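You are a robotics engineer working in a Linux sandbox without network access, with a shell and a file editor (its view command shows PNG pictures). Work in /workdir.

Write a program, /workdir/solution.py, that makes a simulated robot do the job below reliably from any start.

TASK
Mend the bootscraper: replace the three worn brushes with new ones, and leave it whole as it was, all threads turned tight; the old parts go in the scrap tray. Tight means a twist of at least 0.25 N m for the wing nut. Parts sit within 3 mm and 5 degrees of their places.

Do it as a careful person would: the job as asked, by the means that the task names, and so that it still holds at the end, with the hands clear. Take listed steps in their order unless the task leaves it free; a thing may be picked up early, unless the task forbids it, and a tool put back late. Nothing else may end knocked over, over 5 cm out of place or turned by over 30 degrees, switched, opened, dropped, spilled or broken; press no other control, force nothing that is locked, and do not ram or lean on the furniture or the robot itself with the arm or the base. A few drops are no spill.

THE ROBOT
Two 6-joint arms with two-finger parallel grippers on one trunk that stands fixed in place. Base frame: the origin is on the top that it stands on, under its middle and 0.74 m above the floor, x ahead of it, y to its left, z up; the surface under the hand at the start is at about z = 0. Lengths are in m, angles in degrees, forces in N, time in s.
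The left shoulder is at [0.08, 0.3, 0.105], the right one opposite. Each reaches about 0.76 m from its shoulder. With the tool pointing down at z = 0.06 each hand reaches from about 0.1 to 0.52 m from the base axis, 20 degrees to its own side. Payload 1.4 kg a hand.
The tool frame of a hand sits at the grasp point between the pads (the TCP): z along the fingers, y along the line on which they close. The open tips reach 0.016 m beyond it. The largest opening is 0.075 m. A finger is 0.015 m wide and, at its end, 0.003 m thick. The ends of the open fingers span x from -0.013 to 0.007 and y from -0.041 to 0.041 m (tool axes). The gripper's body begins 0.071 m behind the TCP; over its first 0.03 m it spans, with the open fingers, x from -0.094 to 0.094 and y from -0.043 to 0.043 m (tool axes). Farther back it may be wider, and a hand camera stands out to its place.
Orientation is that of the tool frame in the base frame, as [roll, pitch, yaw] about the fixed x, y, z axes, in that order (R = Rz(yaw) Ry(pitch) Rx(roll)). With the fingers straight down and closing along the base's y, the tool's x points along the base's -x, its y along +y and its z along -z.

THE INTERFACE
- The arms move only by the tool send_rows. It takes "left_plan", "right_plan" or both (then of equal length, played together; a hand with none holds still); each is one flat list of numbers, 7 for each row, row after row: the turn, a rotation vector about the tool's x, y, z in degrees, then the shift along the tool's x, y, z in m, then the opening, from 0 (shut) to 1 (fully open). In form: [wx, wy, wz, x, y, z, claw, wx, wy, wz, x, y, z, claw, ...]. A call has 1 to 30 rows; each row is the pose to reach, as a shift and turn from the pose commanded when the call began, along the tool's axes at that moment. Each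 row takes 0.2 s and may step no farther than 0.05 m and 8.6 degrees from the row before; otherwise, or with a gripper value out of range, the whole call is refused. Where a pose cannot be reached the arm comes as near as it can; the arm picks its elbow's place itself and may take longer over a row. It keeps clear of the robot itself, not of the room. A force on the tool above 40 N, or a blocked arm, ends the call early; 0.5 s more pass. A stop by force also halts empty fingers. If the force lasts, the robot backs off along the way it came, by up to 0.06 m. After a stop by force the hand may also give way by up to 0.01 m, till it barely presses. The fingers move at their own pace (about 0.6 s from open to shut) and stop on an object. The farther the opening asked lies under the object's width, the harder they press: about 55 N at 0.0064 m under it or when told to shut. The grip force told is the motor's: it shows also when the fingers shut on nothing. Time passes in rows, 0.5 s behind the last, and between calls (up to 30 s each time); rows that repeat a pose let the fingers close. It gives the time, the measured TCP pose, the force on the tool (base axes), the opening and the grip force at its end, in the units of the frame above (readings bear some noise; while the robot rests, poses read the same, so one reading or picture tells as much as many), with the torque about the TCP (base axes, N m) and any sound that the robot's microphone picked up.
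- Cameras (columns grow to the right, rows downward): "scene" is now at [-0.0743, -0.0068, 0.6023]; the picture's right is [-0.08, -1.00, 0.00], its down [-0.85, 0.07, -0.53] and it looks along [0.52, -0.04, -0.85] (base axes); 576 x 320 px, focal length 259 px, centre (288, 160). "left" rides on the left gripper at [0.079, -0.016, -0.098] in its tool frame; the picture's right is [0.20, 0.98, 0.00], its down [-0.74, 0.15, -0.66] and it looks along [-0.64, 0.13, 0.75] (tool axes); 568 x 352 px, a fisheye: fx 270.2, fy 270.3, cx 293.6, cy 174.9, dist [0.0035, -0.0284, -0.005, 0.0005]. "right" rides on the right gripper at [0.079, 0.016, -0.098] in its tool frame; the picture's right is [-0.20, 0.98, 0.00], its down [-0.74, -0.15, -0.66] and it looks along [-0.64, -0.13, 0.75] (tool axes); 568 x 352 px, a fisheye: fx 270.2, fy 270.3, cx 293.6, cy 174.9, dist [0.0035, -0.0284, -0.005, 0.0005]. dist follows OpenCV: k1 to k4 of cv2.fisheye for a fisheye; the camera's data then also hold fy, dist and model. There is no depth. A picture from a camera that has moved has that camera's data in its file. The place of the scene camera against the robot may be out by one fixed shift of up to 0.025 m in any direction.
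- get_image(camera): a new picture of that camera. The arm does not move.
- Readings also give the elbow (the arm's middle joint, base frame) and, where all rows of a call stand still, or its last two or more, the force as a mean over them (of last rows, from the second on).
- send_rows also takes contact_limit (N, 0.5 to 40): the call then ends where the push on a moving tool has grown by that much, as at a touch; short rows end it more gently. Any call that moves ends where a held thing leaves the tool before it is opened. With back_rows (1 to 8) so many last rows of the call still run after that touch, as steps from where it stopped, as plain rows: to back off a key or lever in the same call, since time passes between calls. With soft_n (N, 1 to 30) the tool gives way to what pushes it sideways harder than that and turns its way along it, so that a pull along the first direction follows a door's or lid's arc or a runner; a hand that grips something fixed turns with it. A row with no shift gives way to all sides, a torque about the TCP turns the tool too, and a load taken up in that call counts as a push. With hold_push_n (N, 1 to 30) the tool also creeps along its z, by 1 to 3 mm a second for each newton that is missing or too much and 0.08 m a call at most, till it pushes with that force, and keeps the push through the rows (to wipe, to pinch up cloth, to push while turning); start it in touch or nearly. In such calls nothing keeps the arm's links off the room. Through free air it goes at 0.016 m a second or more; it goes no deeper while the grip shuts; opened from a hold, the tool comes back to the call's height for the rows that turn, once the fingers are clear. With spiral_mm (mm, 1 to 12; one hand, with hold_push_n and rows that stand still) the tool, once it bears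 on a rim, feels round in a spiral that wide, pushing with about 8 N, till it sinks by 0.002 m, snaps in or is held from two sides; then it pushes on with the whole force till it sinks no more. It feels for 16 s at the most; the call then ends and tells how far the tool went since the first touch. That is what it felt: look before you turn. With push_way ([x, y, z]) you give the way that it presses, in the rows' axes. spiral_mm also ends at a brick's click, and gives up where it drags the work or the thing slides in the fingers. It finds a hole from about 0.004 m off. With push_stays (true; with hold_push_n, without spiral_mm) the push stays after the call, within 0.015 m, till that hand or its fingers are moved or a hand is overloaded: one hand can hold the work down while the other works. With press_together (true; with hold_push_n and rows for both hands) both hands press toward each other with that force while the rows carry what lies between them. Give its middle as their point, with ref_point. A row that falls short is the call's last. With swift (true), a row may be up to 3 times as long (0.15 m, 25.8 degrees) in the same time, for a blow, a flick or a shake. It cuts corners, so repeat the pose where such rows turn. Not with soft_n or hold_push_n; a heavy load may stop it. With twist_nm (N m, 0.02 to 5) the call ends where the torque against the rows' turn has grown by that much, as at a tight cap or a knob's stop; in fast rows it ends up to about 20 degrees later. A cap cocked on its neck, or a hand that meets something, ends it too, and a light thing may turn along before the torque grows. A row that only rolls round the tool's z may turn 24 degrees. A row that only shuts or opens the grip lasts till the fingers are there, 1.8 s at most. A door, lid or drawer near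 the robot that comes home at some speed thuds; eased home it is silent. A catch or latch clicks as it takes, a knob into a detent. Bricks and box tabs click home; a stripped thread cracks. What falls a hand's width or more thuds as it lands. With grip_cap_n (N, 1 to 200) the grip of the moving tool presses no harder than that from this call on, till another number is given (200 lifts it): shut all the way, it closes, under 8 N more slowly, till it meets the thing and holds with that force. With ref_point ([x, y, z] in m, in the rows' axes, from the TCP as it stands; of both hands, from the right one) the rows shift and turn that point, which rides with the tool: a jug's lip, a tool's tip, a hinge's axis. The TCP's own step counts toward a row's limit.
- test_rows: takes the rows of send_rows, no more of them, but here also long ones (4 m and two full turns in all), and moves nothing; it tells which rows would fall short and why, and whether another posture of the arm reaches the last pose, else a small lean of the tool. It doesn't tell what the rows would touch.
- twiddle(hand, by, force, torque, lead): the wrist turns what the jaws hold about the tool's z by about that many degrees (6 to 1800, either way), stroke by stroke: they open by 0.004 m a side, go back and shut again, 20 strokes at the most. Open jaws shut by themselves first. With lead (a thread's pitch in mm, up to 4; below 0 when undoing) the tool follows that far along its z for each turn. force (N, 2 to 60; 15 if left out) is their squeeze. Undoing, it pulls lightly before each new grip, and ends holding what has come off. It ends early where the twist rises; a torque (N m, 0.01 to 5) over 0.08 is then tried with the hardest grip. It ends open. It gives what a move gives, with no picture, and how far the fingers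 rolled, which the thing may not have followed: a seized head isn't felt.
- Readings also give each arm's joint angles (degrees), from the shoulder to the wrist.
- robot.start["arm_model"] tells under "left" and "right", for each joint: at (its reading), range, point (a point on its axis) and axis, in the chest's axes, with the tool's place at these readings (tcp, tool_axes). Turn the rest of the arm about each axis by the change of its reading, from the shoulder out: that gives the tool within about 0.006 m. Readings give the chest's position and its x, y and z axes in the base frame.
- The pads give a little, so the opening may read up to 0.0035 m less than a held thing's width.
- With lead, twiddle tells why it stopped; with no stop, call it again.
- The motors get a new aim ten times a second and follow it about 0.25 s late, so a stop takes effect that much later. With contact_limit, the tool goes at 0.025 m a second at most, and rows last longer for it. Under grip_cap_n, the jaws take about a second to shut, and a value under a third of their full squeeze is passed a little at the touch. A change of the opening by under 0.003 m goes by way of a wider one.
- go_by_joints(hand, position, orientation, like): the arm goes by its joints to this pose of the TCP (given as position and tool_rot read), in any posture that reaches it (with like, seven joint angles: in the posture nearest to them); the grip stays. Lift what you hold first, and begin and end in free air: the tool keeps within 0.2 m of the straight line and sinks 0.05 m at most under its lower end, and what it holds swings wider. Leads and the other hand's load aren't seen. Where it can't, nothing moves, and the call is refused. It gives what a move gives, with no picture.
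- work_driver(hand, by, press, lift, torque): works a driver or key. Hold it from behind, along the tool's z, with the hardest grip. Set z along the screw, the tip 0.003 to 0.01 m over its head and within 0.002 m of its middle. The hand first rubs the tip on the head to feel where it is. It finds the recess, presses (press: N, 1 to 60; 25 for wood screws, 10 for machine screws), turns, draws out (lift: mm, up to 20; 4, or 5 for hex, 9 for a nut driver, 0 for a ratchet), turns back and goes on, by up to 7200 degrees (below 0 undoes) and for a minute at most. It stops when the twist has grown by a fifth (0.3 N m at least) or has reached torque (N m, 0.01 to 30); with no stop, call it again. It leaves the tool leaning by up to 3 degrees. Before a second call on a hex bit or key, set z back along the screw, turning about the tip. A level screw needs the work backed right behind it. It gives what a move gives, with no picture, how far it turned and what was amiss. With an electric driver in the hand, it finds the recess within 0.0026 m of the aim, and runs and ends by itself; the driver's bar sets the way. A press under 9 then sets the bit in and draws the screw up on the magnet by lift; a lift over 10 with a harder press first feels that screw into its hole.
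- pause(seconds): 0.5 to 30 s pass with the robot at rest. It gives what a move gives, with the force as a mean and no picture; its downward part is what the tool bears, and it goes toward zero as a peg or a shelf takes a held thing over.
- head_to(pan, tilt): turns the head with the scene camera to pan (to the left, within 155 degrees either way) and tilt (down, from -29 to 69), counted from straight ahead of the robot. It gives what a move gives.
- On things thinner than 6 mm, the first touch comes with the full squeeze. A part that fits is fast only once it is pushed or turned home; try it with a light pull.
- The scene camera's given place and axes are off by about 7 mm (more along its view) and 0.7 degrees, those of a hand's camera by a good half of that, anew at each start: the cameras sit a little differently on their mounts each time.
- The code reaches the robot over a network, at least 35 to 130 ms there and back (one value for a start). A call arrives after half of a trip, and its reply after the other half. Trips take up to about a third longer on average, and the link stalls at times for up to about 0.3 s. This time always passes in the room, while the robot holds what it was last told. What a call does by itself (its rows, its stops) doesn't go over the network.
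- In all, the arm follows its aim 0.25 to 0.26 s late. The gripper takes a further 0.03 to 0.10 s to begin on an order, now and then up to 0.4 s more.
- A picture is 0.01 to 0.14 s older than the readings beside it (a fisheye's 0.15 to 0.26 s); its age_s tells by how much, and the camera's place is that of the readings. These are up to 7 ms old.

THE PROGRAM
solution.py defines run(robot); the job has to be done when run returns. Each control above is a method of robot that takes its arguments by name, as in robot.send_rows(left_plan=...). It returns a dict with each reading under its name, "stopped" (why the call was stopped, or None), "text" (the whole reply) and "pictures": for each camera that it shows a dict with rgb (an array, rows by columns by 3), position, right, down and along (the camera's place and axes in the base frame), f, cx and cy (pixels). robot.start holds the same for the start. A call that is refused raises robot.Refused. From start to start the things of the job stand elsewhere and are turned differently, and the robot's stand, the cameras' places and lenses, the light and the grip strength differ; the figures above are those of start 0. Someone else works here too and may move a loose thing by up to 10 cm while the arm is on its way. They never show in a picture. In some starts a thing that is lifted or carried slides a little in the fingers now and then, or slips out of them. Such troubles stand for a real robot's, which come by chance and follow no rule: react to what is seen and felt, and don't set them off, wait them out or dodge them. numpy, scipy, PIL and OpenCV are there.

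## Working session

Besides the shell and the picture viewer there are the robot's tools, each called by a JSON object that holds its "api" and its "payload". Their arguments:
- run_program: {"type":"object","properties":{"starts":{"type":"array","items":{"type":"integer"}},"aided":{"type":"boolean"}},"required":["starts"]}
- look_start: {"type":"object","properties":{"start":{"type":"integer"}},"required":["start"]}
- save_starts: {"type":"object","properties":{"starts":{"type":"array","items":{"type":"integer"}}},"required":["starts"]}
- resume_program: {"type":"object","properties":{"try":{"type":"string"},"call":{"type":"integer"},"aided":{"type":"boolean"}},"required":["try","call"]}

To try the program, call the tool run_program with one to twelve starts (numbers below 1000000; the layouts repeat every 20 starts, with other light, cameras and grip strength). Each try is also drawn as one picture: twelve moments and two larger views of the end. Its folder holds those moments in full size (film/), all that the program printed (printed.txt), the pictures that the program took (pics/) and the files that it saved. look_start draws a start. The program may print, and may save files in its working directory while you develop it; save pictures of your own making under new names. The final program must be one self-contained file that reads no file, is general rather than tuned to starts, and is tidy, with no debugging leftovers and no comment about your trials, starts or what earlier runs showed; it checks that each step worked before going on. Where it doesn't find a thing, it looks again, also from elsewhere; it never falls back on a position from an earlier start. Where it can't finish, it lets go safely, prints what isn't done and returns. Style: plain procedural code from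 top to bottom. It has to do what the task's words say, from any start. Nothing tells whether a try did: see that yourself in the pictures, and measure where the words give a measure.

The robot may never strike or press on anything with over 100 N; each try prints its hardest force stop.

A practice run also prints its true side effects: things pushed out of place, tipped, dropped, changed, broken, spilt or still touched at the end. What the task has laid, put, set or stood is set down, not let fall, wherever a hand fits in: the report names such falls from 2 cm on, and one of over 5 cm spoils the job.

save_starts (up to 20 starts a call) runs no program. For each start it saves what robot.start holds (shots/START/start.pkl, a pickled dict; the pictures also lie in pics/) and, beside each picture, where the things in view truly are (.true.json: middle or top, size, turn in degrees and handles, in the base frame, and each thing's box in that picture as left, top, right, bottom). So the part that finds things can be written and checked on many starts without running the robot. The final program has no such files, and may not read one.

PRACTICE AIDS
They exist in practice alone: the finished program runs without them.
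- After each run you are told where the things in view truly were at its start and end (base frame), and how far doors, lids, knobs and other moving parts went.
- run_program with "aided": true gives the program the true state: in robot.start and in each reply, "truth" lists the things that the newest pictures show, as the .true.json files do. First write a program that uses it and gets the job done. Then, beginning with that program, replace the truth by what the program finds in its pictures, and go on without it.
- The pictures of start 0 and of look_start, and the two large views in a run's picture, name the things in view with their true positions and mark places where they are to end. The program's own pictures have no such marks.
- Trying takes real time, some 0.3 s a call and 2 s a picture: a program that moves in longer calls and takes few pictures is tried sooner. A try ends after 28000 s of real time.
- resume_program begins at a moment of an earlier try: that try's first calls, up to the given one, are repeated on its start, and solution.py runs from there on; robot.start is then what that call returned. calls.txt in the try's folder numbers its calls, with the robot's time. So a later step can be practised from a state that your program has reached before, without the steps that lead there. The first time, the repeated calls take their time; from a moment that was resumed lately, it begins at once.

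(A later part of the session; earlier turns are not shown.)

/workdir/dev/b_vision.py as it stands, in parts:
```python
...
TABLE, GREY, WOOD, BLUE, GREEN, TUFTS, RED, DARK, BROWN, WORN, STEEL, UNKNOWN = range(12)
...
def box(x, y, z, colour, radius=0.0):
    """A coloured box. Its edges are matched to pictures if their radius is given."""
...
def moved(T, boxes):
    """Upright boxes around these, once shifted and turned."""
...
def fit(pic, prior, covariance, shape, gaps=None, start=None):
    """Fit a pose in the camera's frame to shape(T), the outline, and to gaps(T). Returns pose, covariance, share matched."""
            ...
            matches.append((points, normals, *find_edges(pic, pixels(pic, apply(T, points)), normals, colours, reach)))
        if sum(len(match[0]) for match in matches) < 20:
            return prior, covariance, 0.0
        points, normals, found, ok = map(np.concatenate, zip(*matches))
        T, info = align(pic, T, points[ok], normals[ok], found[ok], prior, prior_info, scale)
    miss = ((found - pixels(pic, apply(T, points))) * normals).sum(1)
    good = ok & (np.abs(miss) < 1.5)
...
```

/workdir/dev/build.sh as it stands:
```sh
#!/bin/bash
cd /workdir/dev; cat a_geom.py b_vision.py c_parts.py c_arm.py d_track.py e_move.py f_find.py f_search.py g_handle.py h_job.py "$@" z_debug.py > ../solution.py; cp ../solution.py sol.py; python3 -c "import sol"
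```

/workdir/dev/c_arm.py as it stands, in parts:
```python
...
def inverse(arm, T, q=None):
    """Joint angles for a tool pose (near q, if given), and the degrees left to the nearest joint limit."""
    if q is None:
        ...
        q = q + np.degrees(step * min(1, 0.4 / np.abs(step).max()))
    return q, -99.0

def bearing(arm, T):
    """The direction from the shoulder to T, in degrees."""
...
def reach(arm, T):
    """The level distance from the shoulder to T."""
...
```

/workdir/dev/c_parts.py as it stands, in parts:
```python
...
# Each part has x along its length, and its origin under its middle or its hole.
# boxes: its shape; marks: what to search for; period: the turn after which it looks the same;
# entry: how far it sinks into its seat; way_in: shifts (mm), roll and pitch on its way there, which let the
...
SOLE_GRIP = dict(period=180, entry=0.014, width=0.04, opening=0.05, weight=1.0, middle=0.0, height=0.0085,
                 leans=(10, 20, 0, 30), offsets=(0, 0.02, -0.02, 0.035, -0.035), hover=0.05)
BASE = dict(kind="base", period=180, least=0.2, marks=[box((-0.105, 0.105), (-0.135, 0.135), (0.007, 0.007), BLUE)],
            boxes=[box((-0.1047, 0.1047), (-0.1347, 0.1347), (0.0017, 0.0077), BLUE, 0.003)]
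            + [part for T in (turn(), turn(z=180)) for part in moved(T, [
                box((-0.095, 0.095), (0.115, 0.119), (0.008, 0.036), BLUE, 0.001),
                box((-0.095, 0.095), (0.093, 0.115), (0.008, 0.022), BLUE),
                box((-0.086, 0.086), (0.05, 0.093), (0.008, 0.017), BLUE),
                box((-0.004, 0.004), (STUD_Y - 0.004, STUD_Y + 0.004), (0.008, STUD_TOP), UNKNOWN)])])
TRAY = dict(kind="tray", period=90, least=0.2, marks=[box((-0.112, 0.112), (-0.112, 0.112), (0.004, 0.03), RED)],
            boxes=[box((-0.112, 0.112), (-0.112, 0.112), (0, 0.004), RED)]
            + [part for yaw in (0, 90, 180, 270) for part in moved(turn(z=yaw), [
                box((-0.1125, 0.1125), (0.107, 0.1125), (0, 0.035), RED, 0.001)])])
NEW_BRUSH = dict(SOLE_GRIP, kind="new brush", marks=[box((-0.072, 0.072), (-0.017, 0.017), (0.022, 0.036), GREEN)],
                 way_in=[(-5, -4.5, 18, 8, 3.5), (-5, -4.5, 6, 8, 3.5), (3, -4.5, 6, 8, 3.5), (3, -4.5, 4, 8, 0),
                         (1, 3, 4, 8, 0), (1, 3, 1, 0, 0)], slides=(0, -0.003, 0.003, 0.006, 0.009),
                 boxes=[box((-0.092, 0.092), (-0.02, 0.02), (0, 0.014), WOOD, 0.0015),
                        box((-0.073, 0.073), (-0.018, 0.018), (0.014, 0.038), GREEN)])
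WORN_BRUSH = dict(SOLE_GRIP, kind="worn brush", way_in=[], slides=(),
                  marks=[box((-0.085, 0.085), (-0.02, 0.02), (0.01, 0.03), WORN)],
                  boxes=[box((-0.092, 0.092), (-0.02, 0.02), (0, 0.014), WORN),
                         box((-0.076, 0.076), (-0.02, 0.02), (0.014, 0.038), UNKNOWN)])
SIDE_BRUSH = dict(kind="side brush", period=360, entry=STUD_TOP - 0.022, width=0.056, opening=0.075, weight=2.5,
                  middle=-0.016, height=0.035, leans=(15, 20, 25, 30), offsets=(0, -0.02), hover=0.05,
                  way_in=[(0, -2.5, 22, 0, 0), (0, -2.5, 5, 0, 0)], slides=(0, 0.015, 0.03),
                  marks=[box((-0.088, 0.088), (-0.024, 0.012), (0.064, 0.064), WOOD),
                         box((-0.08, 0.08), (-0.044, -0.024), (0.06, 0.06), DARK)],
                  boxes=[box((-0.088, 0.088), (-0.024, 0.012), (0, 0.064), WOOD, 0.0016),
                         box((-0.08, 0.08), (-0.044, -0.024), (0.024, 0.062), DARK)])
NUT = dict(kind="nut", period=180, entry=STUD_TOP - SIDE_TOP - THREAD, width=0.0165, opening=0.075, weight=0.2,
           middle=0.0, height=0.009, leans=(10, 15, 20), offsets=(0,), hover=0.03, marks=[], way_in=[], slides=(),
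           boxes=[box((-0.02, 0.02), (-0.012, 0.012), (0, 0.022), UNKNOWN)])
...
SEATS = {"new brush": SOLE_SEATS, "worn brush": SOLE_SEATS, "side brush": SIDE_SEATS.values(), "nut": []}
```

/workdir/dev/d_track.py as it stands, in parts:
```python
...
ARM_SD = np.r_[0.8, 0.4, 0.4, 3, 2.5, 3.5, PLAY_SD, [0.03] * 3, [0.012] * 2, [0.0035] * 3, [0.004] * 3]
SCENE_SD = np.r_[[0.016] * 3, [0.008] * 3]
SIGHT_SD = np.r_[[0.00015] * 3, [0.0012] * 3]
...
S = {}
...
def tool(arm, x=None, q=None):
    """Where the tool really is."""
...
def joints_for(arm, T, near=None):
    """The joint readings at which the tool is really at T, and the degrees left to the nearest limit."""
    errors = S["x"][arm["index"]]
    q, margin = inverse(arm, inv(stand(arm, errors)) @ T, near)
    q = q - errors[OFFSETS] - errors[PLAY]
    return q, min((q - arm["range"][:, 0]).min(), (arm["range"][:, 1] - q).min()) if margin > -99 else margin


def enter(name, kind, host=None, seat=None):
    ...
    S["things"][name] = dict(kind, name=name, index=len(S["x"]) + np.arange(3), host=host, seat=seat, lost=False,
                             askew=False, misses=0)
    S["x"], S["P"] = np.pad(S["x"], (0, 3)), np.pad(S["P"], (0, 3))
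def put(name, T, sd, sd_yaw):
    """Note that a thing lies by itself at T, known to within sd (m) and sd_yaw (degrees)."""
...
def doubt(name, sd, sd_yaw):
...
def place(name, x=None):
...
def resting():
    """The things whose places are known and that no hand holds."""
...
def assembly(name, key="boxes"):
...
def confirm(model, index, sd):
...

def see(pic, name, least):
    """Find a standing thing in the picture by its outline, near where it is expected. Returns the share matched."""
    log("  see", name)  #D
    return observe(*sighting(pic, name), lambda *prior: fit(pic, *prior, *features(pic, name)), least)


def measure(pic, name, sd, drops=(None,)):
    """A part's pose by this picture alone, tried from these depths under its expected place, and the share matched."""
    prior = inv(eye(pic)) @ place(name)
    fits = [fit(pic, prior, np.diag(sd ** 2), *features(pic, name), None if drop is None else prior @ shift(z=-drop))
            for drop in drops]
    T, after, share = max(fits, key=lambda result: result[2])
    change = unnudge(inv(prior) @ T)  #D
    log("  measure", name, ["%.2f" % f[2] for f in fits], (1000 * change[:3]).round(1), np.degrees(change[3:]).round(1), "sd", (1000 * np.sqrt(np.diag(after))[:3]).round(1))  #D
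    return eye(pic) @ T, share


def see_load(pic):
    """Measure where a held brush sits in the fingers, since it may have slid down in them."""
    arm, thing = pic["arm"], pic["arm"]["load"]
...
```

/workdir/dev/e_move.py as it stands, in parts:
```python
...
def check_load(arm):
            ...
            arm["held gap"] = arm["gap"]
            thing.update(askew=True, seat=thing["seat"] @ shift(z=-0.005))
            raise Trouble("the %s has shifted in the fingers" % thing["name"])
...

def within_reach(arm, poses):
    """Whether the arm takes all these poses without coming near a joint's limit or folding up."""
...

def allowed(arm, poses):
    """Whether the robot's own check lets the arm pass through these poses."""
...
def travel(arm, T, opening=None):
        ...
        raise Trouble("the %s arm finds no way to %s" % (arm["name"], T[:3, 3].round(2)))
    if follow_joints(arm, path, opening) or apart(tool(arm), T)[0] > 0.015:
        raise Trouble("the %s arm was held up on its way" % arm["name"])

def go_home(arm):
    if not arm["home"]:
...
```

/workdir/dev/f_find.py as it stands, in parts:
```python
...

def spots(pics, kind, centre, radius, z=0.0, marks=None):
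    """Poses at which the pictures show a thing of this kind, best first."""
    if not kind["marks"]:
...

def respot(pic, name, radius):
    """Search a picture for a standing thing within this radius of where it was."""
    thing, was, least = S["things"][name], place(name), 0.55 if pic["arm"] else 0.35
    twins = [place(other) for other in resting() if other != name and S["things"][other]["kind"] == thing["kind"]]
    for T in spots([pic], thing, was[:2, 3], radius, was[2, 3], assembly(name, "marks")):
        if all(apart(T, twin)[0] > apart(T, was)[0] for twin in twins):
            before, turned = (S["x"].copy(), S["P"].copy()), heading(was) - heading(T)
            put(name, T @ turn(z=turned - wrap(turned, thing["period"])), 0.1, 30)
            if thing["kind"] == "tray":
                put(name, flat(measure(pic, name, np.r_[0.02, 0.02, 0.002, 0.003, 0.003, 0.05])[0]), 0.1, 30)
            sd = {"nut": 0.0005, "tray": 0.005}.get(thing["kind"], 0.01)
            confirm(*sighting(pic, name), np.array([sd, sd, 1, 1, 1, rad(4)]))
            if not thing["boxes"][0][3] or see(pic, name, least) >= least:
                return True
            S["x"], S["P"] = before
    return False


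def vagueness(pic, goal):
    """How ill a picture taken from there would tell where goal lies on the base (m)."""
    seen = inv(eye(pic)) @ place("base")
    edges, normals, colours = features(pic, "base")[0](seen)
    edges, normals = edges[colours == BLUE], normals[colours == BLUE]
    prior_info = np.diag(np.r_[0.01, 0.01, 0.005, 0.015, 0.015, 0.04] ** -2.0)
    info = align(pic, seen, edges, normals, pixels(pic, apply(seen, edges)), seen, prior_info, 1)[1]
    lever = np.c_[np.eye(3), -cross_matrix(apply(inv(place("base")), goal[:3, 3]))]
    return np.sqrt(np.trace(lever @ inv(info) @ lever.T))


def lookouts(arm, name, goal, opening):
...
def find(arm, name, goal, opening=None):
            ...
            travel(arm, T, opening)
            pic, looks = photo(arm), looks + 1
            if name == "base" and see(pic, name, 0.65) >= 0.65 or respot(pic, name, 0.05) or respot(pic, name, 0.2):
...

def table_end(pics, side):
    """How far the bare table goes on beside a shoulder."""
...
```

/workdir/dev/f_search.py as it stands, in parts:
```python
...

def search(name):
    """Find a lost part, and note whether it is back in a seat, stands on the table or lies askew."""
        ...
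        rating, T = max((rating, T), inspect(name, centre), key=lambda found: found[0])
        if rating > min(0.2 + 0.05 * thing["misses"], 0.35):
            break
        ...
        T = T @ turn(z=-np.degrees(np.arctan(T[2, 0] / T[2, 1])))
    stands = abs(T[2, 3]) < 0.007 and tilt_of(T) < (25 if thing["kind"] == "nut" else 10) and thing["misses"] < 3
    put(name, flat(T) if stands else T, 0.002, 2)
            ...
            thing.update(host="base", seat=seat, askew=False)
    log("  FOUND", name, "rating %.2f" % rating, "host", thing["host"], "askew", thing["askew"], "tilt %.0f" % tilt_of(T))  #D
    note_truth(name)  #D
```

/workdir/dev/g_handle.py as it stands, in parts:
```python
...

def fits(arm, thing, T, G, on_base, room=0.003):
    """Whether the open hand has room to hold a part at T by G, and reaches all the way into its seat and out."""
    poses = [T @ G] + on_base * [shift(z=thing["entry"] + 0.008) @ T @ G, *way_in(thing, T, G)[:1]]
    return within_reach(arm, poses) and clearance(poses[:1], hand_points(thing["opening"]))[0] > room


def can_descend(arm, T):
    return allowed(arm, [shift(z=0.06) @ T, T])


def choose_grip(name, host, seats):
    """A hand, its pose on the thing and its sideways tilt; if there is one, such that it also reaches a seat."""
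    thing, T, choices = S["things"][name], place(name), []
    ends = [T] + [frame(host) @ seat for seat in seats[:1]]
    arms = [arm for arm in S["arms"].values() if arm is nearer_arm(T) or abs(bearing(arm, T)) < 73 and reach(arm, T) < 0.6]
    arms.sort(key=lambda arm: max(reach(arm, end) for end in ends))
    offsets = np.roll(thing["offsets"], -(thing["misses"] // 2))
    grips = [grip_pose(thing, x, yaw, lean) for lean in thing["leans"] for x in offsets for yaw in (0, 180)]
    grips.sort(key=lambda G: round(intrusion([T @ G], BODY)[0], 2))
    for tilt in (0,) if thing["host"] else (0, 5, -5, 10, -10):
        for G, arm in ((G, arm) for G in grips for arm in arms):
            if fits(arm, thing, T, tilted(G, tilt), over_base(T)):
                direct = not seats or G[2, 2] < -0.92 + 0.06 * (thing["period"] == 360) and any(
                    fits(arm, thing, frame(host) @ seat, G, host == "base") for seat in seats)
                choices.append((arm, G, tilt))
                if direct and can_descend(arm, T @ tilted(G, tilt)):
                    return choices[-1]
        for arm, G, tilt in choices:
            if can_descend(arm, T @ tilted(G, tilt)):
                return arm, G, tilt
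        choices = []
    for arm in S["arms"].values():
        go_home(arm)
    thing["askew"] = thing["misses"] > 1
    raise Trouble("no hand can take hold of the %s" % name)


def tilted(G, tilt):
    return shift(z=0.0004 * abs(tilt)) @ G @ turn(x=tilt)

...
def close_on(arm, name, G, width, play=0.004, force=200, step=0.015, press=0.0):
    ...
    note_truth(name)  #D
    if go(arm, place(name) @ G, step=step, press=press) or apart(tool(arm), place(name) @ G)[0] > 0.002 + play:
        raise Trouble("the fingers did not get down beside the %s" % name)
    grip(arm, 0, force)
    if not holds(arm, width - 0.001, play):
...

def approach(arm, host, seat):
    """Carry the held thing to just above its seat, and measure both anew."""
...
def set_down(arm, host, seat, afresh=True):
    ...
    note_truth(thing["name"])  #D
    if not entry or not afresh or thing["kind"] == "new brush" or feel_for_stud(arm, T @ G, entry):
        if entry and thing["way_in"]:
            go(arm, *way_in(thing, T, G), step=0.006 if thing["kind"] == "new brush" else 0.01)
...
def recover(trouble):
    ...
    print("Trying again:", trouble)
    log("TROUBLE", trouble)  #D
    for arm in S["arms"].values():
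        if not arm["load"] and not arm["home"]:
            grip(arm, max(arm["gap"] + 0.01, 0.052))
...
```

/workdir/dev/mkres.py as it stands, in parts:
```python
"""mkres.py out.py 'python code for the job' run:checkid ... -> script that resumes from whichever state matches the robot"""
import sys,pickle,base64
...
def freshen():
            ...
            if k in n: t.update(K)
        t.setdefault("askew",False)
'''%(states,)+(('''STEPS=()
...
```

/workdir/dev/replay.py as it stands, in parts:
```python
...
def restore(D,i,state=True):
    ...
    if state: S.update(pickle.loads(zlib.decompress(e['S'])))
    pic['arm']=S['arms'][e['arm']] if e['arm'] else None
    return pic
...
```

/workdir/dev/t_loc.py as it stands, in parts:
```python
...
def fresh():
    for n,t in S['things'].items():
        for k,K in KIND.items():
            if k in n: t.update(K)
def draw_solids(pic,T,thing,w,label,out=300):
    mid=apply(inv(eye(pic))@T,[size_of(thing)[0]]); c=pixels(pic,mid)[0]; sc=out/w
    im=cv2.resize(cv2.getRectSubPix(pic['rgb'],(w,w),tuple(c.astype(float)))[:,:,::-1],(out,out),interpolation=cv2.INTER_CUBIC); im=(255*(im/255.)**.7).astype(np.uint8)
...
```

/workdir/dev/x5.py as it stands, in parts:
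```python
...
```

View /workdir/pics/m.png

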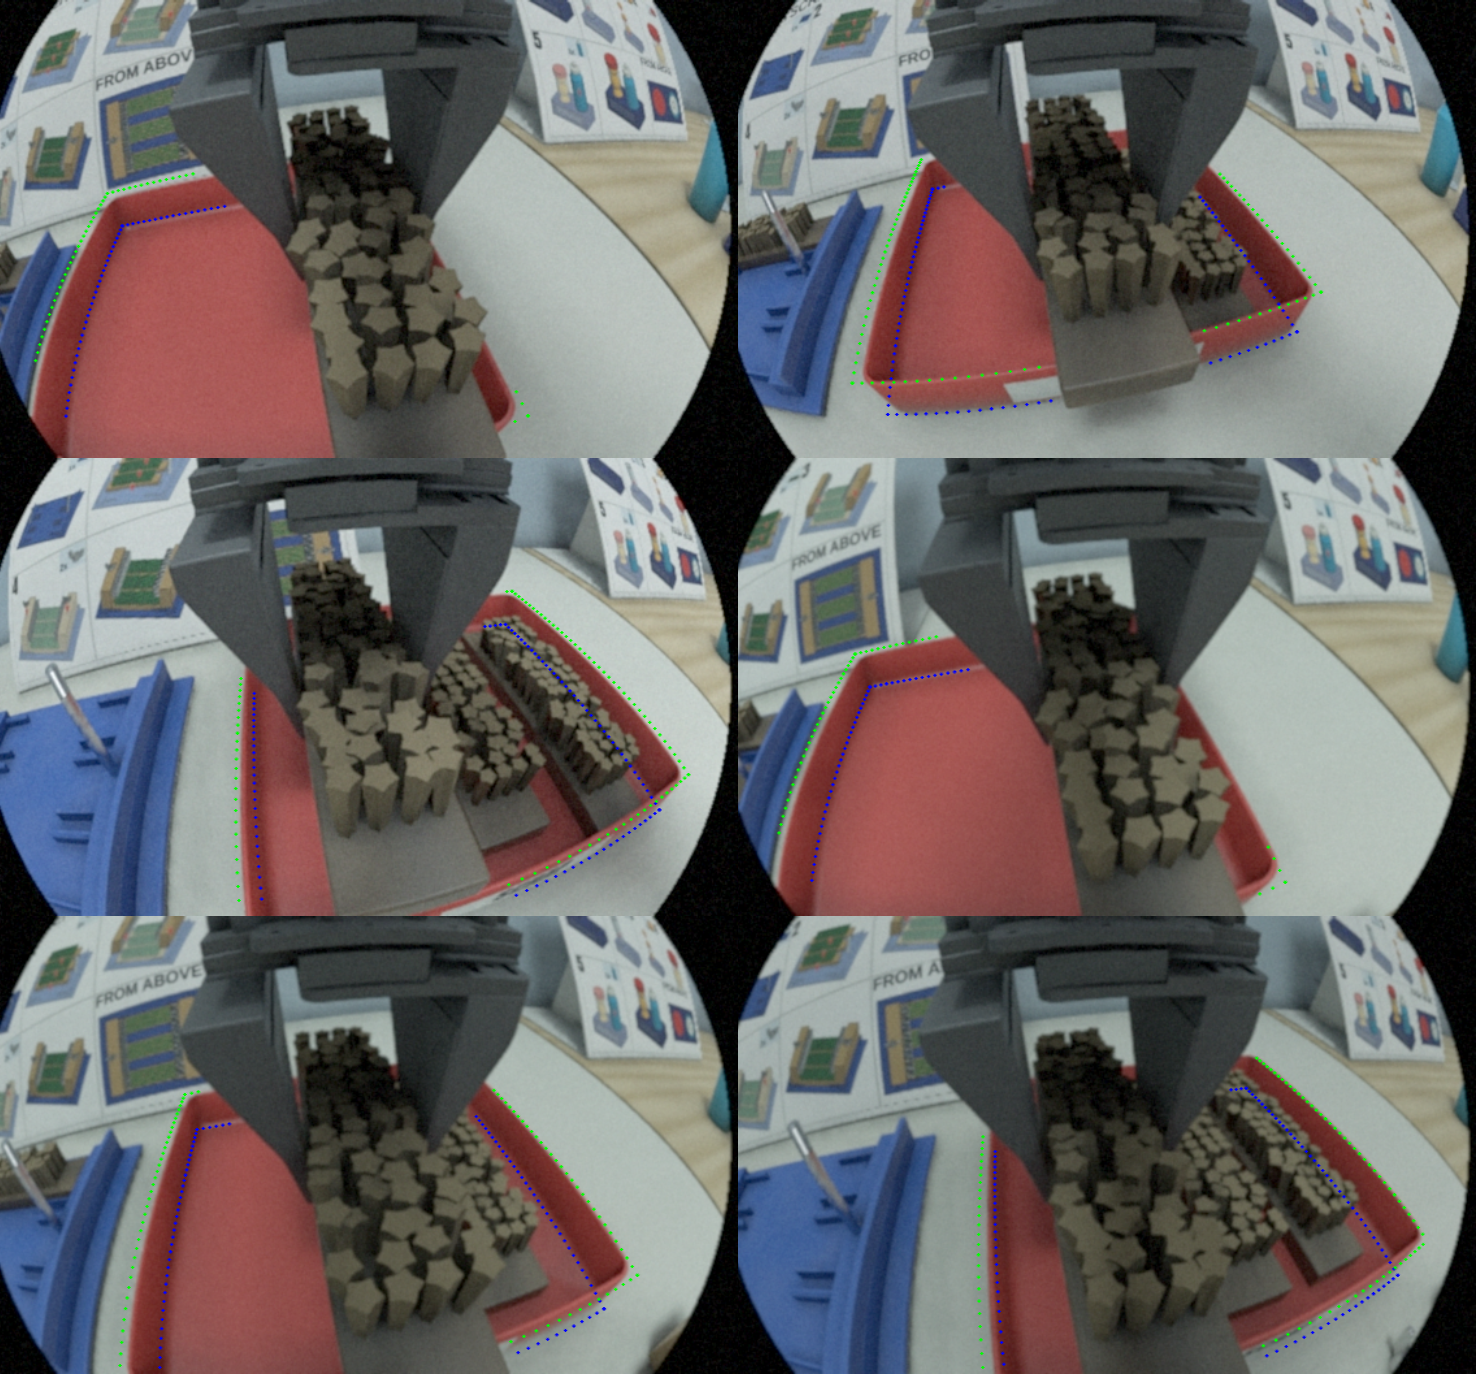

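```bash
cd /workdir/dev; mkdir -p old/v7; cp [a-h]_*.py z_debug.py old/v7/; cat > /tmp/e1.py <<'E'
from ed import *
# fit: early rounds may lack an outline
sub('b_vision.py','''        if sum(len(match[0]) for match in matches) < 20:
            return prior, covariance, 0.0
''','''        if sum(len(match[0]) for match in matches) < 20:
            if reach > 4:
                continue
            return prior, covariance, 0.0
''')
# parts
sub('c_parts.py','''# boxes: its shape; marks: what to search for; period''','''# boxes: its shape; sharp: whether its outline always shows; marks: what to search for; period''')
sub('c_parts.py','BASE = dict(kind="base", period=180, least=0.2,','BASE = dict(kind="base", sharp=True, period=180, least=0.2,')
between('c_parts.py','TRAY = dict(','NEW_BRUSH = ','''TRAY = dict(kind="tray", sharp=True, period=90, least=0.2, marks=[box((-0.11, 0.11), (-0.11, 0.11), (0.004, 0.03), RED)],
            boxes=[box((-0.108, 0.108), (-0.108, 0.108), (0, 0.004), RED)]
            + [part for yaw in (0, 90, 180, 270) for part in moved(turn(z=yaw), [
                box((-0.109, 0.109), (0.105, 0.109), (0, 0.035), RED, 0.001)])])
''')
sub('c_parts.py','NEW_BRUSH = dict(SOLE_GRIP, kind="new brush", marks','NEW_BRUSH = dict(SOLE_GRIP, kind="new brush", sharp=True, marks')
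sub('c_parts.py','WORN_BRUSH = dict(SOLE_GRIP, kind="worn brush", way_in','WORN_BRUSH = dict(SOLE_GRIP, kind="worn brush", sharp=False, way_in')
sub('c_parts.py','(0, 0.014), WORN),','(0, 0.014), WORN, 0.0015),')
sub('c_parts.py','SIDE_BRUSH = dict(kind="side brush", period','SIDE_BRUSH = dict(kind="side brush", sharp=True, period')
sub('c_parts.py','NUT = dict(kind="nut", period','NUT = dict(kind="nut", sharp=False, period')
# see
sub('d_track.py','''SCENE_SD =''','''MISFIT_SD = np.r_[0, 0, 0, 0.4, 0.4, 0.4, [0] * 6, [0.002] * 3, [0] * 8, 0.001, 0.001, 0.4]
SCENE_SD =''')
between('d_track.py','def see(pic','def measure','''def see(pic, name, least):
    """Find a standing thing in the picture by its outline, near where it is expected. Returns the share matched.

    If it matches clearly better with the arm some mm further off than was thought, that is taken to be so."""
    log("  see", name)  #D
    (model, index), x, P = sighting(pic, name), S["x"], S["P"]
    best, loose = (0.0, x, P), P.copy()
    if pic["arm"]:
        loose[index, index] += MISFIT_SD ** 2
    for S["P"], lead in (P, 0), (loose, 0.08):
        if best[0] < 0.85:
            S["x"] = x
            share = observe(model, index, lambda *prior: fit(pic, *prior, *features(pic, name)), least)
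            best = (share, S["x"], S["P"]) if share > best[0] + lead else best
    S["x"], S["P"] = best[1:] if best[0] >= least else (x, P)
    return best[0]


''')
sub('d_track.py','''    return q, min((q - arm["range"][:, 0]).min(), (arm["range"][:, 1] - q).min()) if margin > -99 else margin
''','''    return q, min(*(q - arm["range"][:, 0]), *(arm["range"][:, 1] - q), (q[2] - 30) / 6) if solved else -99.0
''')
sub('d_track.py','''    """The joint readings at which the tool is really at T, and the degrees left to the nearest limit."""
    errors = S["x"][arm["index"]]
    q, margin = inverse''','''    """The joint readings at which the tool is really at T, and the degrees left to the nearest limit.

    A nearly straight elbow counts as a limit, since the arm then sways."""
    errors = S["x"][arm["index"]]
    q, solved = inverse''')
sub('c_arm.py','''(near q, if given), and the degrees left to the nearest joint limit."""''','''(near q, if given), and whether they reach it."""''')
sub('c_arm.py','''            return q, min((q - arm["range"][:, 0]).min(), (arm["range"][:, 1] - q).min())''','''            return q, True''')
sub('c_arm.py','''    return q, -99.0''','''    return q, False''')
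sub('d_track.py','askew=False, misses=0)','askew=False, misses=0, alarms=0)')
# moving
sub('e_move.py','''thing.update(askew=True, seat=thing["seat"] @ shift(z=-0.005))''','''thing.update(askew=thing["askew"] or thing["kind"] != "worn brush", seat=thing["seat"] @ shift(z=-thing["width"] / 3))''')
between('e_move.py','def within_reach','def allowed','''def ease(arm, poses):
    """The degrees left to the nearest limit in any of these poses."""
    return min(min(margin, 105 - abs(q[5])) for q, margin in (joints_for(arm, T) for T in poses))


def within_reach(arm, poses):
    return all(ease(arm, [T]) > 2 for T in poses)


''')
between('e_move.py','''    if follow_joints(arm, path, opening) or''','def go_home','''    path = [arm["q"], *path]
    stopped = follow_joints(arm, path[1:], opening)
    if stopped or apart(tool(arm), T)[0] > 0.015:
        got = norm(path - arm["q"], axis=1).argmin()
        follow_joints(arm, path[max(got - 4, 0):max(got, 1) if stopped else -1][::-1])
        raise Trouble("the %s arm was held up on its way" % arm["name"])


''')
# finding
between('f_find.py','def respot','def vagueness','''def respot(pic, name, radius):
    """Search a picture for a standing thing within this radius of where it was."""
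    thing, was, least = S["things"][name], place(name), 0.55 if pic["arm"] else 0.35
    twins = [place(other) for other in resting() if other != name and S["things"][other]["kind"] == thing["kind"]]
    for T in spots([pic], thing, was[:2, 3], radius, was[2, 3], assembly(name, "marks")):
        if all(apart(T, twin)[0] > apart(T, was)[0] for twin in twins):
            before, turned = (S["x"].copy(), S["P"].copy()), heading(was) - heading(T)
            put(name, T @ turn(z=turned - wrap(turned, thing["period"])), 0.1, 30)
            sd = 0.01 if thing["marks"] else 0.0005
            confirm(*sighting(pic, name), np.array([sd, sd, 1, 1, 1, rad(4)]))
            if not thing["marks"] or see(pic, name, least) >= least or not thing["sharp"]:
                return True
            S["x"], S["P"] = before
    return False


def recognise(pic, name):
    """Whether the picture shows a thing: a part anywhere near, the base or the tray about where it was."""
    thing = S["things"][name]
    if "width" in thing:
        return respot(pic, name, 0.05) or respot(pic, name, 0.2)
    least = max(0.65 - 0.1 * thing["misses"], 0.45)
    if see(pic, name, least) >= least:
        return True
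    doubt(name, 0.006, 2)
    return see(pic, name, least + 0.1) >= least + 0.1


''')
sub('f_find.py','''def spots(pics, kind, centre, radius, z=0.0, marks=None):
    """Poses at which the pictures show a thing of this kind, best first."""''','''def spots(pics, kind, centre, radius, z=0.0, marks=None):
    """Poses at which the pictures show a thing of this kind, best first."""''')
between('f_find.py','''            pic, looks = photo(arm), looks + 1''','def table_end','''            looks += 1
            if recognise(photo(arm), name):
                break
    else:
        if "width" in thing:
            lose_track(name)
        elif any(respot(pic, name, 0.25) for pic in views(was[:2, 3])):
            thing["misses"] += 1
        else:
            raise Missing("the %s is nowhere to be seen" % name)
        raise Trouble("the %s was not at its place" % name)
    if "width" not in thing:
        thing["misses"] = 0
    distance, degrees = apart(was, place(name))
    if distance > 0.025 or degrees > (12 if thing["marks"] else 35):
        raise Trouble("the %s was not at its place" % name)


def check_place(arm, name):
    """Take a last look from close by, and raise Trouble if the thing is no longer where it was found.

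    The wider view counts for more, once it has shown twice over that the thing is there after all."""
    thing, pic, was = S["things"][name], photo(arm), place(name)
    if thing["sharp"]:
        there = see(pic, name, 0.7) > 0.4
    else:
        there = any(apart(T, was)[0] < 0.02 for T in spots([pic], thing, was[:2, 3], 0.03, was[2, 3]))
    thing["alarms"] = 0 if there else (thing["alarms"] + 1) % 3
    if thing["alarms"]:
        doubt(name, 0.005, 2)
        raise Trouble("the %s has been moved" % name)


''')
# search
sub('f_search.py','min(0.2 + 0.05 * thing["misses"], 0.35)','min(0.15 + 0.05 * thing["misses"], 0.35) or rating > 0.15 and seat_at(thing, T) is not None')
between('f_search.py','''    stands = abs''','''    log("  FOUND"''','''    middle, half, _ = size_of(thing)
    stands = abs(apply(T, middle)[2] - half) < 0.008 and tilt_of(T) < 25 and thing["misses"] < 3
    level = shift(*apply(T, middle)[:2]) @ turn(z=heading(T)) @ shift(*-middle[:2])
    put(name, level if stands else T, 0.002, 2)
    thing.update(lost=False, askew=not stands)
    if seat_at(thing, T) is not None:
        thing.update(host="base", seat=seat_at(thing, T), askew=False)
''')
sub('f_search.py','def search(name):','''def seat_at(thing, T):
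    """The seat on the base that a part found at T is in, or None."""
    middle = size_of(thing)[0]
    for seat in ways_round(thing, SEATS[thing["kind"]]):
        there = place("base") @ seat
        if (norm(apply(T, middle) - apply(there, middle)) < 0.01 and T[:3, 0] @ there[:3, 0] > 0.995
                and (tilt_of(T) < 25 or thing["kind"] == "worn brush")):
            return seat
    return None


def search(name):''')
# handling
between('g_handle.py','def fits(','def tilted','''def fits(arm, thing, T, G, on_base, room=0.003):
    """With what ease the hand, holding a part at T by G, reaches into its seat and out; 0 if it lacks reach or room."""
    poses = [T @ G] + on_base * [shift(z=thing["entry"] + 0.008) @ T @ G, *way_in(thing, T, G)[:1]]
    if within_reach(arm, poses) and clearance(poses[:1], hand_points(thing["opening"]))[0] > room:
        return min(ease(arm, poses), 3.3)
    return 0


def can_descend(arm, T):
    return allowed(arm, [shift(z=0.06) @ T, T, shift(y=-0.012 * arm["side"]) @ T])


def choose_grip(name, host, seats):
    """A hand, its pose on the thing and its sideways tilt; if there is one, such that it also reaches a seat."""
    thing, T = S["things"][name], place(name)
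    ends = [frame(host) @ seat for seat in seats]
    arms = [arm for arm in S["arms"].values() if arm is nearer_arm(T) or abs(bearing(arm, T)) < 73 and reach(arm, T) < 0.6]
    arms.sort(key=lambda arm: max(reach(arm, end) for end in [T, *ends]))
    offsets = np.roll(thing["offsets"], -(thing["misses"] // 2))
    grips = [grip_pose(thing, x, yaw, lean) for lean in thing["leans"] for x in offsets for yaw in (0, 180)]
    grips.sort(key=lambda G: round(intrusion([T @ G], BODY)[0], 2))
    for tilt in (0,) if thing["host"] else (0, 5, -5, 10, -10, 14, -14):
        choices = []
        for G, arm in ((G, arm) for G in grips for arm in arms):
            here = fits(arm, thing, T, tilted(G, tilt), over_base(T))
            if here:
                steep = G[2, 2] < -0.92 + 0.06 * (thing["period"] == 360)
                there = max(steep and fits(arm, thing, end, G, host == "base") for end in ends) if ends else here
                choices.append((-min(here, there) - here / 100, len(choices), arm, G))
        for _, _, arm, G in sorted(choices):
            if can_descend(arm, T @ tilted(G, tilt)):
                return arm, G, tilt
    for arm in S["arms"].values():
        go_home(arm)
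    thing["askew"] = thing["misses"] > 1
    raise Trouble("no hand can take hold of the %s" % name)


''')
between('g_handle.py','''    if go(arm, place(name) @ G, step''','''    grip(arm, 0, force)''','''    goal = place(name) @ G
    if not go(arm, goal, step=step, press=press) and apart(tool(arm), goal)[0] > 0.004:
        go(arm, goal, press=press)
    x, y, z = (tool(arm) - goal)[:3, 3]
    if norm([x, y, max(z, 0)]) > 0.002 + play:
        raise Trouble("the fingers did not get down beside the %s" % name)
''')
between('g_handle.py','FEEL = ','def approach','''ROUND_STUD = [(0, 0)] + [(r * np.cos(a), r * np.sin(a)) for r in (0.002, 0.004) for a in rad(range(0, 360, 60))]


def feel_way(arm, goal, entry, depth, shifts):
    """Lower a part to this depth under the mouth of its place, trying these shifts. Returns the one that let it in."""
    for dx, dy in shifts:
        go(arm, shift(dx, dy, entry + 0.005) @ goal, step=0.008)
        note_truth(arm["load"]["name"])  #D
        go(arm, shift(dx, dy, entry - depth) @ goal, step=max(depth / 3, 0.005), press=1)
        log("  sunk %.1f" % (1000 * (goal[2, 3] + entry - tool(arm)[2, 3])))  #D
        if tool(arm)[2, 3] < goal[2, 3] + entry - max(0.6 * depth, depth - 0.008):
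            return shift(dx, dy)
        go(arm, shift(dx, dy, entry + 0.012) @ goal)
    return None


''')
sub('g_handle.py','''    if not entry or not afresh or thing["kind"] == "new brush" or feel_for_stud(arm, T @ G, entry):
''','''    if host == "tray":
        along = feel_way(arm, T @ G, 0.031, 0.031, np.outer([0, -0.013, 0.013], T[:2, 0]))
        T = T if along is None else along @ T
    on_stud = entry and afresh and thing["kind"] != "new brush"
    if not on_stud or feel_way(arm, T @ G, entry, min(entry, 0.012), ROUND_STUD) is not None:
''')
sub('g_handle.py','''    log("TROUBLE", trouble)  #D
''','''    log("TROUBLE", trouble)  #D
    doubt("base", 0.002, 0.7)
''')
sub('mkres.py','''t.setdefault("askew",False)''','''t.setdefault("askew",False); t.setdefault("alarms",0)''')
sub('replay.py','''    pic['arm']=S''','''    for n,t in S['things'].items():
        for k,K in dict(nut=NUT,worn=WORN_BRUSH,new=NEW_BRUSH,side=SIDE_BRUSH,base=BASE,tray=TRAY).items():
            if k in n: t.update(K)
        t.setdefault("askew",False); t.setdefault("alarms",0)
    pic['arm']=S''')
E
python3 /tmp/e1.py 2>&1 || PYTHONPATH=. python3 /tmp/e1.py; grep -n "inverse(" [a-h]_*.py mock*.py; ./build.sh x5.py; cat mock.py
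```

```text
Traceback (most recent call last):
  File "/tmp/e1.py", line 1, in <module>
    from ed import *
ModuleNotFoundError: No module named 'ed'
c_arm.py:25:def inverse(arm, T, q=None):
c_arm.py:75:    motors = inverse(arm, arm["read"], np.array(arm["told"][2])[JOINTS])[0]
d_track.py:64:    q, solved = inverse(arm, inv(stand(arm, errors)) @ T, near)
e_move.py:64:    arm["aim"] = inverse(arm, pose_from(position, orientation), arm["motors"])[0]
mock.py:23:            aim,m=inverse(a,T,aim); assert m>0,('limit',aim); tgt=aim-strain(a,aim)-sag(a,aim); fr=FRICTION+DRAG*(reach(a,T)-.2); q=tgt-np.clip(tgt-q,-fr,fr); s.t+=.2
"""Kinematic dry run of the planning on the saved layouts: mock.py seed start..."""
from replay import *
import sol
from scipy.spatial.transform import Rotation as Rot
class Mock:
    class Refused(Exception): pass
    def __init__(s,start): s.start=start; s.t=0; s.q={}; s.cmd={}; s.gap={}; s.tw=0; s.leaf=9; s.h={}
    def reply(s,stopped=None,**k):
        r=dict(stopped=stopped,time_s=s.t,**k)
        for n,a in S['arms'].items():
            q=s.q.get(n,a["motors"]); T=forward(a,q)[0]; g=s.gap.get(n,.075)
            r.update({n+'_position':T[:3,3],n+'_tool_rot':Rot.from_matrix(T[:3,:3]).as_euler('xyz',degrees=True),n+'_joint angles':np.insert(q,2,0),n+'_finger_gap':g,n+'_gripper_force':50*(a['opening']==0),n+'_ft_force':[0,0,0],n+'_moment':[0,0,.6]})
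        return r
    def test_rows(s,**k): return dict(text='every row is in reach')
    def go_by_joints(s,**k): raise s.Refused()
    def pause(s,**k): s.t+=.5; return s.reply()
    def head_to(s,**k): s.t+=1; return s.reply()
    def send_rows(s,left_plan=None,right_plan=None,swift=False,**o):
        n='left' if left_plan else 'right'; a=S['arms'][n]; rows=np.array(left_plan or right_plan).reshape(-1,7); assert len(rows)<=30
        C=s.cmd.get(n,a['read']); q=s.q.get(n,a["motors"]); last=C; aim=q; k=3 if swift else 1
        for r in rows:
            T=C@nudge(np.r_[r[3:6],rad(r[:3])]); d,g=apart(last,T); assert d<=.05*k and g<=8.6*k,(d,g); last=T
            aim,m=inverse(a,T,aim); assert m>0,('limit',aim); tgt=aim-strain(a,aim)-sag(a,aim); fr=FRICTION+DRAG*(reach(a,T)-.2); q=tgt-np.clip(tgt-q,-fr,fr); s.t+=.2
            pts=hand_points(s.gap.get(n,.075))
            if a['load']: pts=np.r_[pts,apply(a['load']['seat'],cloud(a['load']['boxes']))]
            E=a['chest']
            for ax,p,an in zip(a['axes'][:2],a['points'][:2],rad(q-a['at'])): E=E@pose(rot(ax*an),p-rot(ax*an)@p)
            s.elbow=min(getattr(s,'elbow',9),S['ends']['left']-apply(E,a['points'][2])[1])
            P=apply(tool(a,q=q),pts); L=s.L; x0=L['centre'][0]-L['size'][1]/2
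            lf=np.max([(x0+.73*P[:,2]-P[:,0])*.81,np.abs(P[:,1]-L['centre'][1])-.21,P[:,2]-.265],0).min(); s.leaf=min(s.leaf,lf)
            cl=clearance([tool(a,q=q)],pts)[0] if sys._getframe(4).f_code.co_name=='travel' else 1
            if cl<.006: log('CLOSE',round(1000*cl),(1000*tool(a,q=q)[:3,3]).round())
            if a['load'] and sys._getframe(4).f_code.co_name=='travel': s.h.setdefault(a['load']['kind'],[]).append(P[:,2].min())
            if lf<.02: log("LEAF",round(1000*lf),(1000*tool(a,q=q)[:3,3]).round())
        s.cmd[n]=last; s.q[n]=q; s.t+=.5; op=rows[-1,6]*.075
        if op==0:
            if a['load']: op=a['load']['width']
            else: op=min((t for t in S['things'].values() if 'width' in t),key=lambda t:norm(apply(place(t['name']),(0,t['middle'],t['height']))-tool(a,q=q)[:3,3]))['width']
        s.t+=abs(op-s.gap.get(n,.075))*6; s.gap[n]=op
        if 'twist_nm' in o:
            s.tw+=1
            if s.tw%13==0: s.cmd[n]=forward(a,q)[0]; return s.reply('twist')
        return s.reply()
def dry(st,seed,verbose=False):
    T=shot(st); m=Mock(R.start); m.L=[t for t in T if t['name']=='leaflet'][0]; rng=np.random.default_rng(seed*100+st)
    DBG.update(lines=[],moves=[],checks=[],step=0,calls=0,depth=0)
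    def survey():
        by=[t for t in T if t['name']=='bootscraper base'][0]['centre'][1]; S['ends']=dict(left=by+.59,right=by-.59)
        for a in S['arms'].values():
            S['x'][a['index'][:6]]=np.clip(rng.normal(size=6),-2,2)*ARM_SD[:6]*(seed>0); go(a,shift(z=.05)@tool(a)); travel(a,down(.22,.3*a['side'],.16)); go(a,down(.2,.3*a['side'],.11,0,-15)); go_home(a)
        k=0
        for t in T:
            P=shift(*t['centre'][:2])@turn(z=t['yaw'])
            if t['name']=='bootscraper base': enter('base',BASE); put('base',P@turn(z=90),.001,1)
            if t['name']=='scrap tray': enter('tray',TRAY); put('tray',P@turn(z=wrap(t['yaw'],90)-t['yaw']),.001,1)
            if t['name'].startswith('green'): k+=1; enter('new brush %d'%k,NEW_BRUSH); put('new brush %d'%k,P,.001,1)
        for k,seat in enumerate(SOLE_SEATS): enter('worn brush %d'%(k+1),WORN_BRUSH,'base',seat)
        for side in SIDE: enter(side+' side brush',SIDE_BRUSH,'base',SIDE_SEATS[side]); enter(side+' wing nut',NUT,'base',NUT_SEATS[side])
    sol.survey=survey; sol.photo=lambda a:None; sol.see=lambda *a:1.; sol.respot=lambda *a:True; sol.check_place=lambda *a:None; sol.check_seat=lambda *a:None; sol.dump=lambda:None; sol.check_load=lambda a:None
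    t0=time.time(); sol.run(m); L=DBG['lines']
    sp=[-float(l.split()[6]) for l in L if l.startswith(' travel')]
    print('start',st,'t %.0f cpu %.0f'%(m.t,time.time()-t0),'leaf %.0f elbow %.0f'%(1000*m.leaf,1000*m.elbow),'lack',sorted(sp)[:3],'close',sorted(int(l.split()[1]) for l in L if l.startswith('CLOSE'))[:3],{k[:4]:(len(v),round(1000*np.mean(v)),round(1000*np.max(v))) for k,v in m.h.items()},'|',' '.join(l.split()[1][0]+l.split()[2][0]+':'+l.split()[4][0]+l.split()[-2]+('/'+l.split()[-1] if l.split()[-1]!='0' else '') for l in L if l.startswith('GRIP')),[l for l in L if l.startswith(('TROUBLE','NOT'))][:3],flush=True)
    open('/tmp/mock_%d.txt'%st,'w').write('\n'.join(L))
    return draw(st,m.L)
def draw(st,L):
    im=np.full((320,520,3),235,np.uint8); px=lambda P:np.round(np.c_[260-400*P[:,1],300-400*P[:,0]]).astype(np.int32)
    def poly(T,b,c): cv2.polylines(im,[px(apply(T,[(b[0][0],b[0][1],0),(b[1][0],b[0][1],0),(b[1][0],b[1][1],0),(b[0][0],b[1][1],0)]))],True,c,1)
    for b in ROBOT+[box((0,.7),S['ends'].values(),(0,0),0)]: poly(np.eye(4),b,(0,0,0))
    poly(shift(*L['centre'][:2]),box((-.096,.096),(-.21,.21),(0,0),0),(150,150,150))
    for c in DBG['checks']+[(0,0,zlib.compress(state()))]:
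        S.update(pickle.loads(zlib.decompress(c[2])))
        for n in hosted(None):
            for b in S['things'][n]['boxes'][:2]: poly(place(n),b,{'n':(0,160,0),'b':(200,0,0),'t':(0,0,200),'w':(0,100,160)}.get(n[0],(160,0,160)))
    for e,f in zip(DBG['moves'],DBG['moves'][1:]):
        if e['load'] and not f['load'] and e['tool'][2,3]<.022: cv2.circle(im,tuple(px(e['tool'][None,:3,3])[0]),3,(0,120,255),-1)
    cv2.putText(im,str(st),(4,16),0,.6,(0,0,0),2); return im
if __name__=='__main__':
    ims=[dry(int(st),int(sys.argv[1])) for st in sys.argv[2:]]
    while len(ims)%3: ims.append(ims[0]*0)
    cv2.imwrite('/workdir/pics/m.png',np.vstack([np.hstack(ims[i:i+3]) for i in range(0,len(ims),3)]))
```

```bash
cd /workdir/dev; ls; wc -l a_geom.py b_vision.py c_parts.py c_arm.py d_track.py e_move.py f_find.py f_search.py g_handle.py h_job.py x5.py z_debug.py; cat build.sh; cat mocks.sh; nproc
```

```text
V.npy
a_geom.py
b_vision.py
build.sh
c_arm.py
c_parts.py
d_track.py
dims.py
e_move.py
ed.py
f_find.py
f_search.py
fits.pkl
fits2.pkl
g_handle.py
h_job.py
kin.py
mkres.py
mock.py
mock2.py
mocks.sh
mont.py
old
ov.py
replay.py
sol.py
t_ask.py
t_b2.py
t_b3.py
t_ba.py
t_ba_collect.py
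t_batch.py
t_cal.py
t_cal2.py
t_cal3.py
t_collect.py
t_dbg.py
t_elbow.py
t_ends.py
t_h2.py
t_hole.py
t_hunch.py
t_lag.py
t_load.py
t_loc.py
t_loc2.py
t_loose.py
t_nut.py
t_nutcrop.py
t_nutviews.py
t_q.py
t_rail.py
t_see.py
t_survey.py
t_table.py
t_tint.py
t_tray.py
t_tray2.py
t_tuft.py
t_up.py
t_way.py
t_worn.py
view.py
vis0.py
vis1.py
x1.py
x2.py
x3.py
x4.py
x5.py
x6.py
x7.py
x8.py
x9.py
x_none.py
z_debug.py
    93 a_geom.py
   317 b_vision.py
    53 c_parts.py
    82 c_arm.py
   255 d_track.py
   340 e_move.py
   183 f_find.py
   197 f_search.py
   377 g_handle.py
   188 h_job.py
     2 x5.py
    77 z_debug.py
  2164 total
#!/bin/bash
cd /workdir/dev; cat a_geom.py b_vision.py c_parts.py c_arm.py d_track.py e_move.py f_find.py f_search.py g_handle.py h_job.py "$@" z_debug.py > ../solution.py; cp ../solution.py sol.py; python3 -c "import sol"
#!/bin/bash
# mocks.sh seed "a b c" "d e f"
cd /workdir/dev; (OMP_NUM_THREADS=1 python3 mock.py $1 $2 > /tmp/a.txt 2>&1 &  OMP_NUM_THREADS=1 python3 mock.py $1 $3 > /tmp/b.txt 2>&1; wait); cat /tmp/a.txt /tmp/b.txt
2
```

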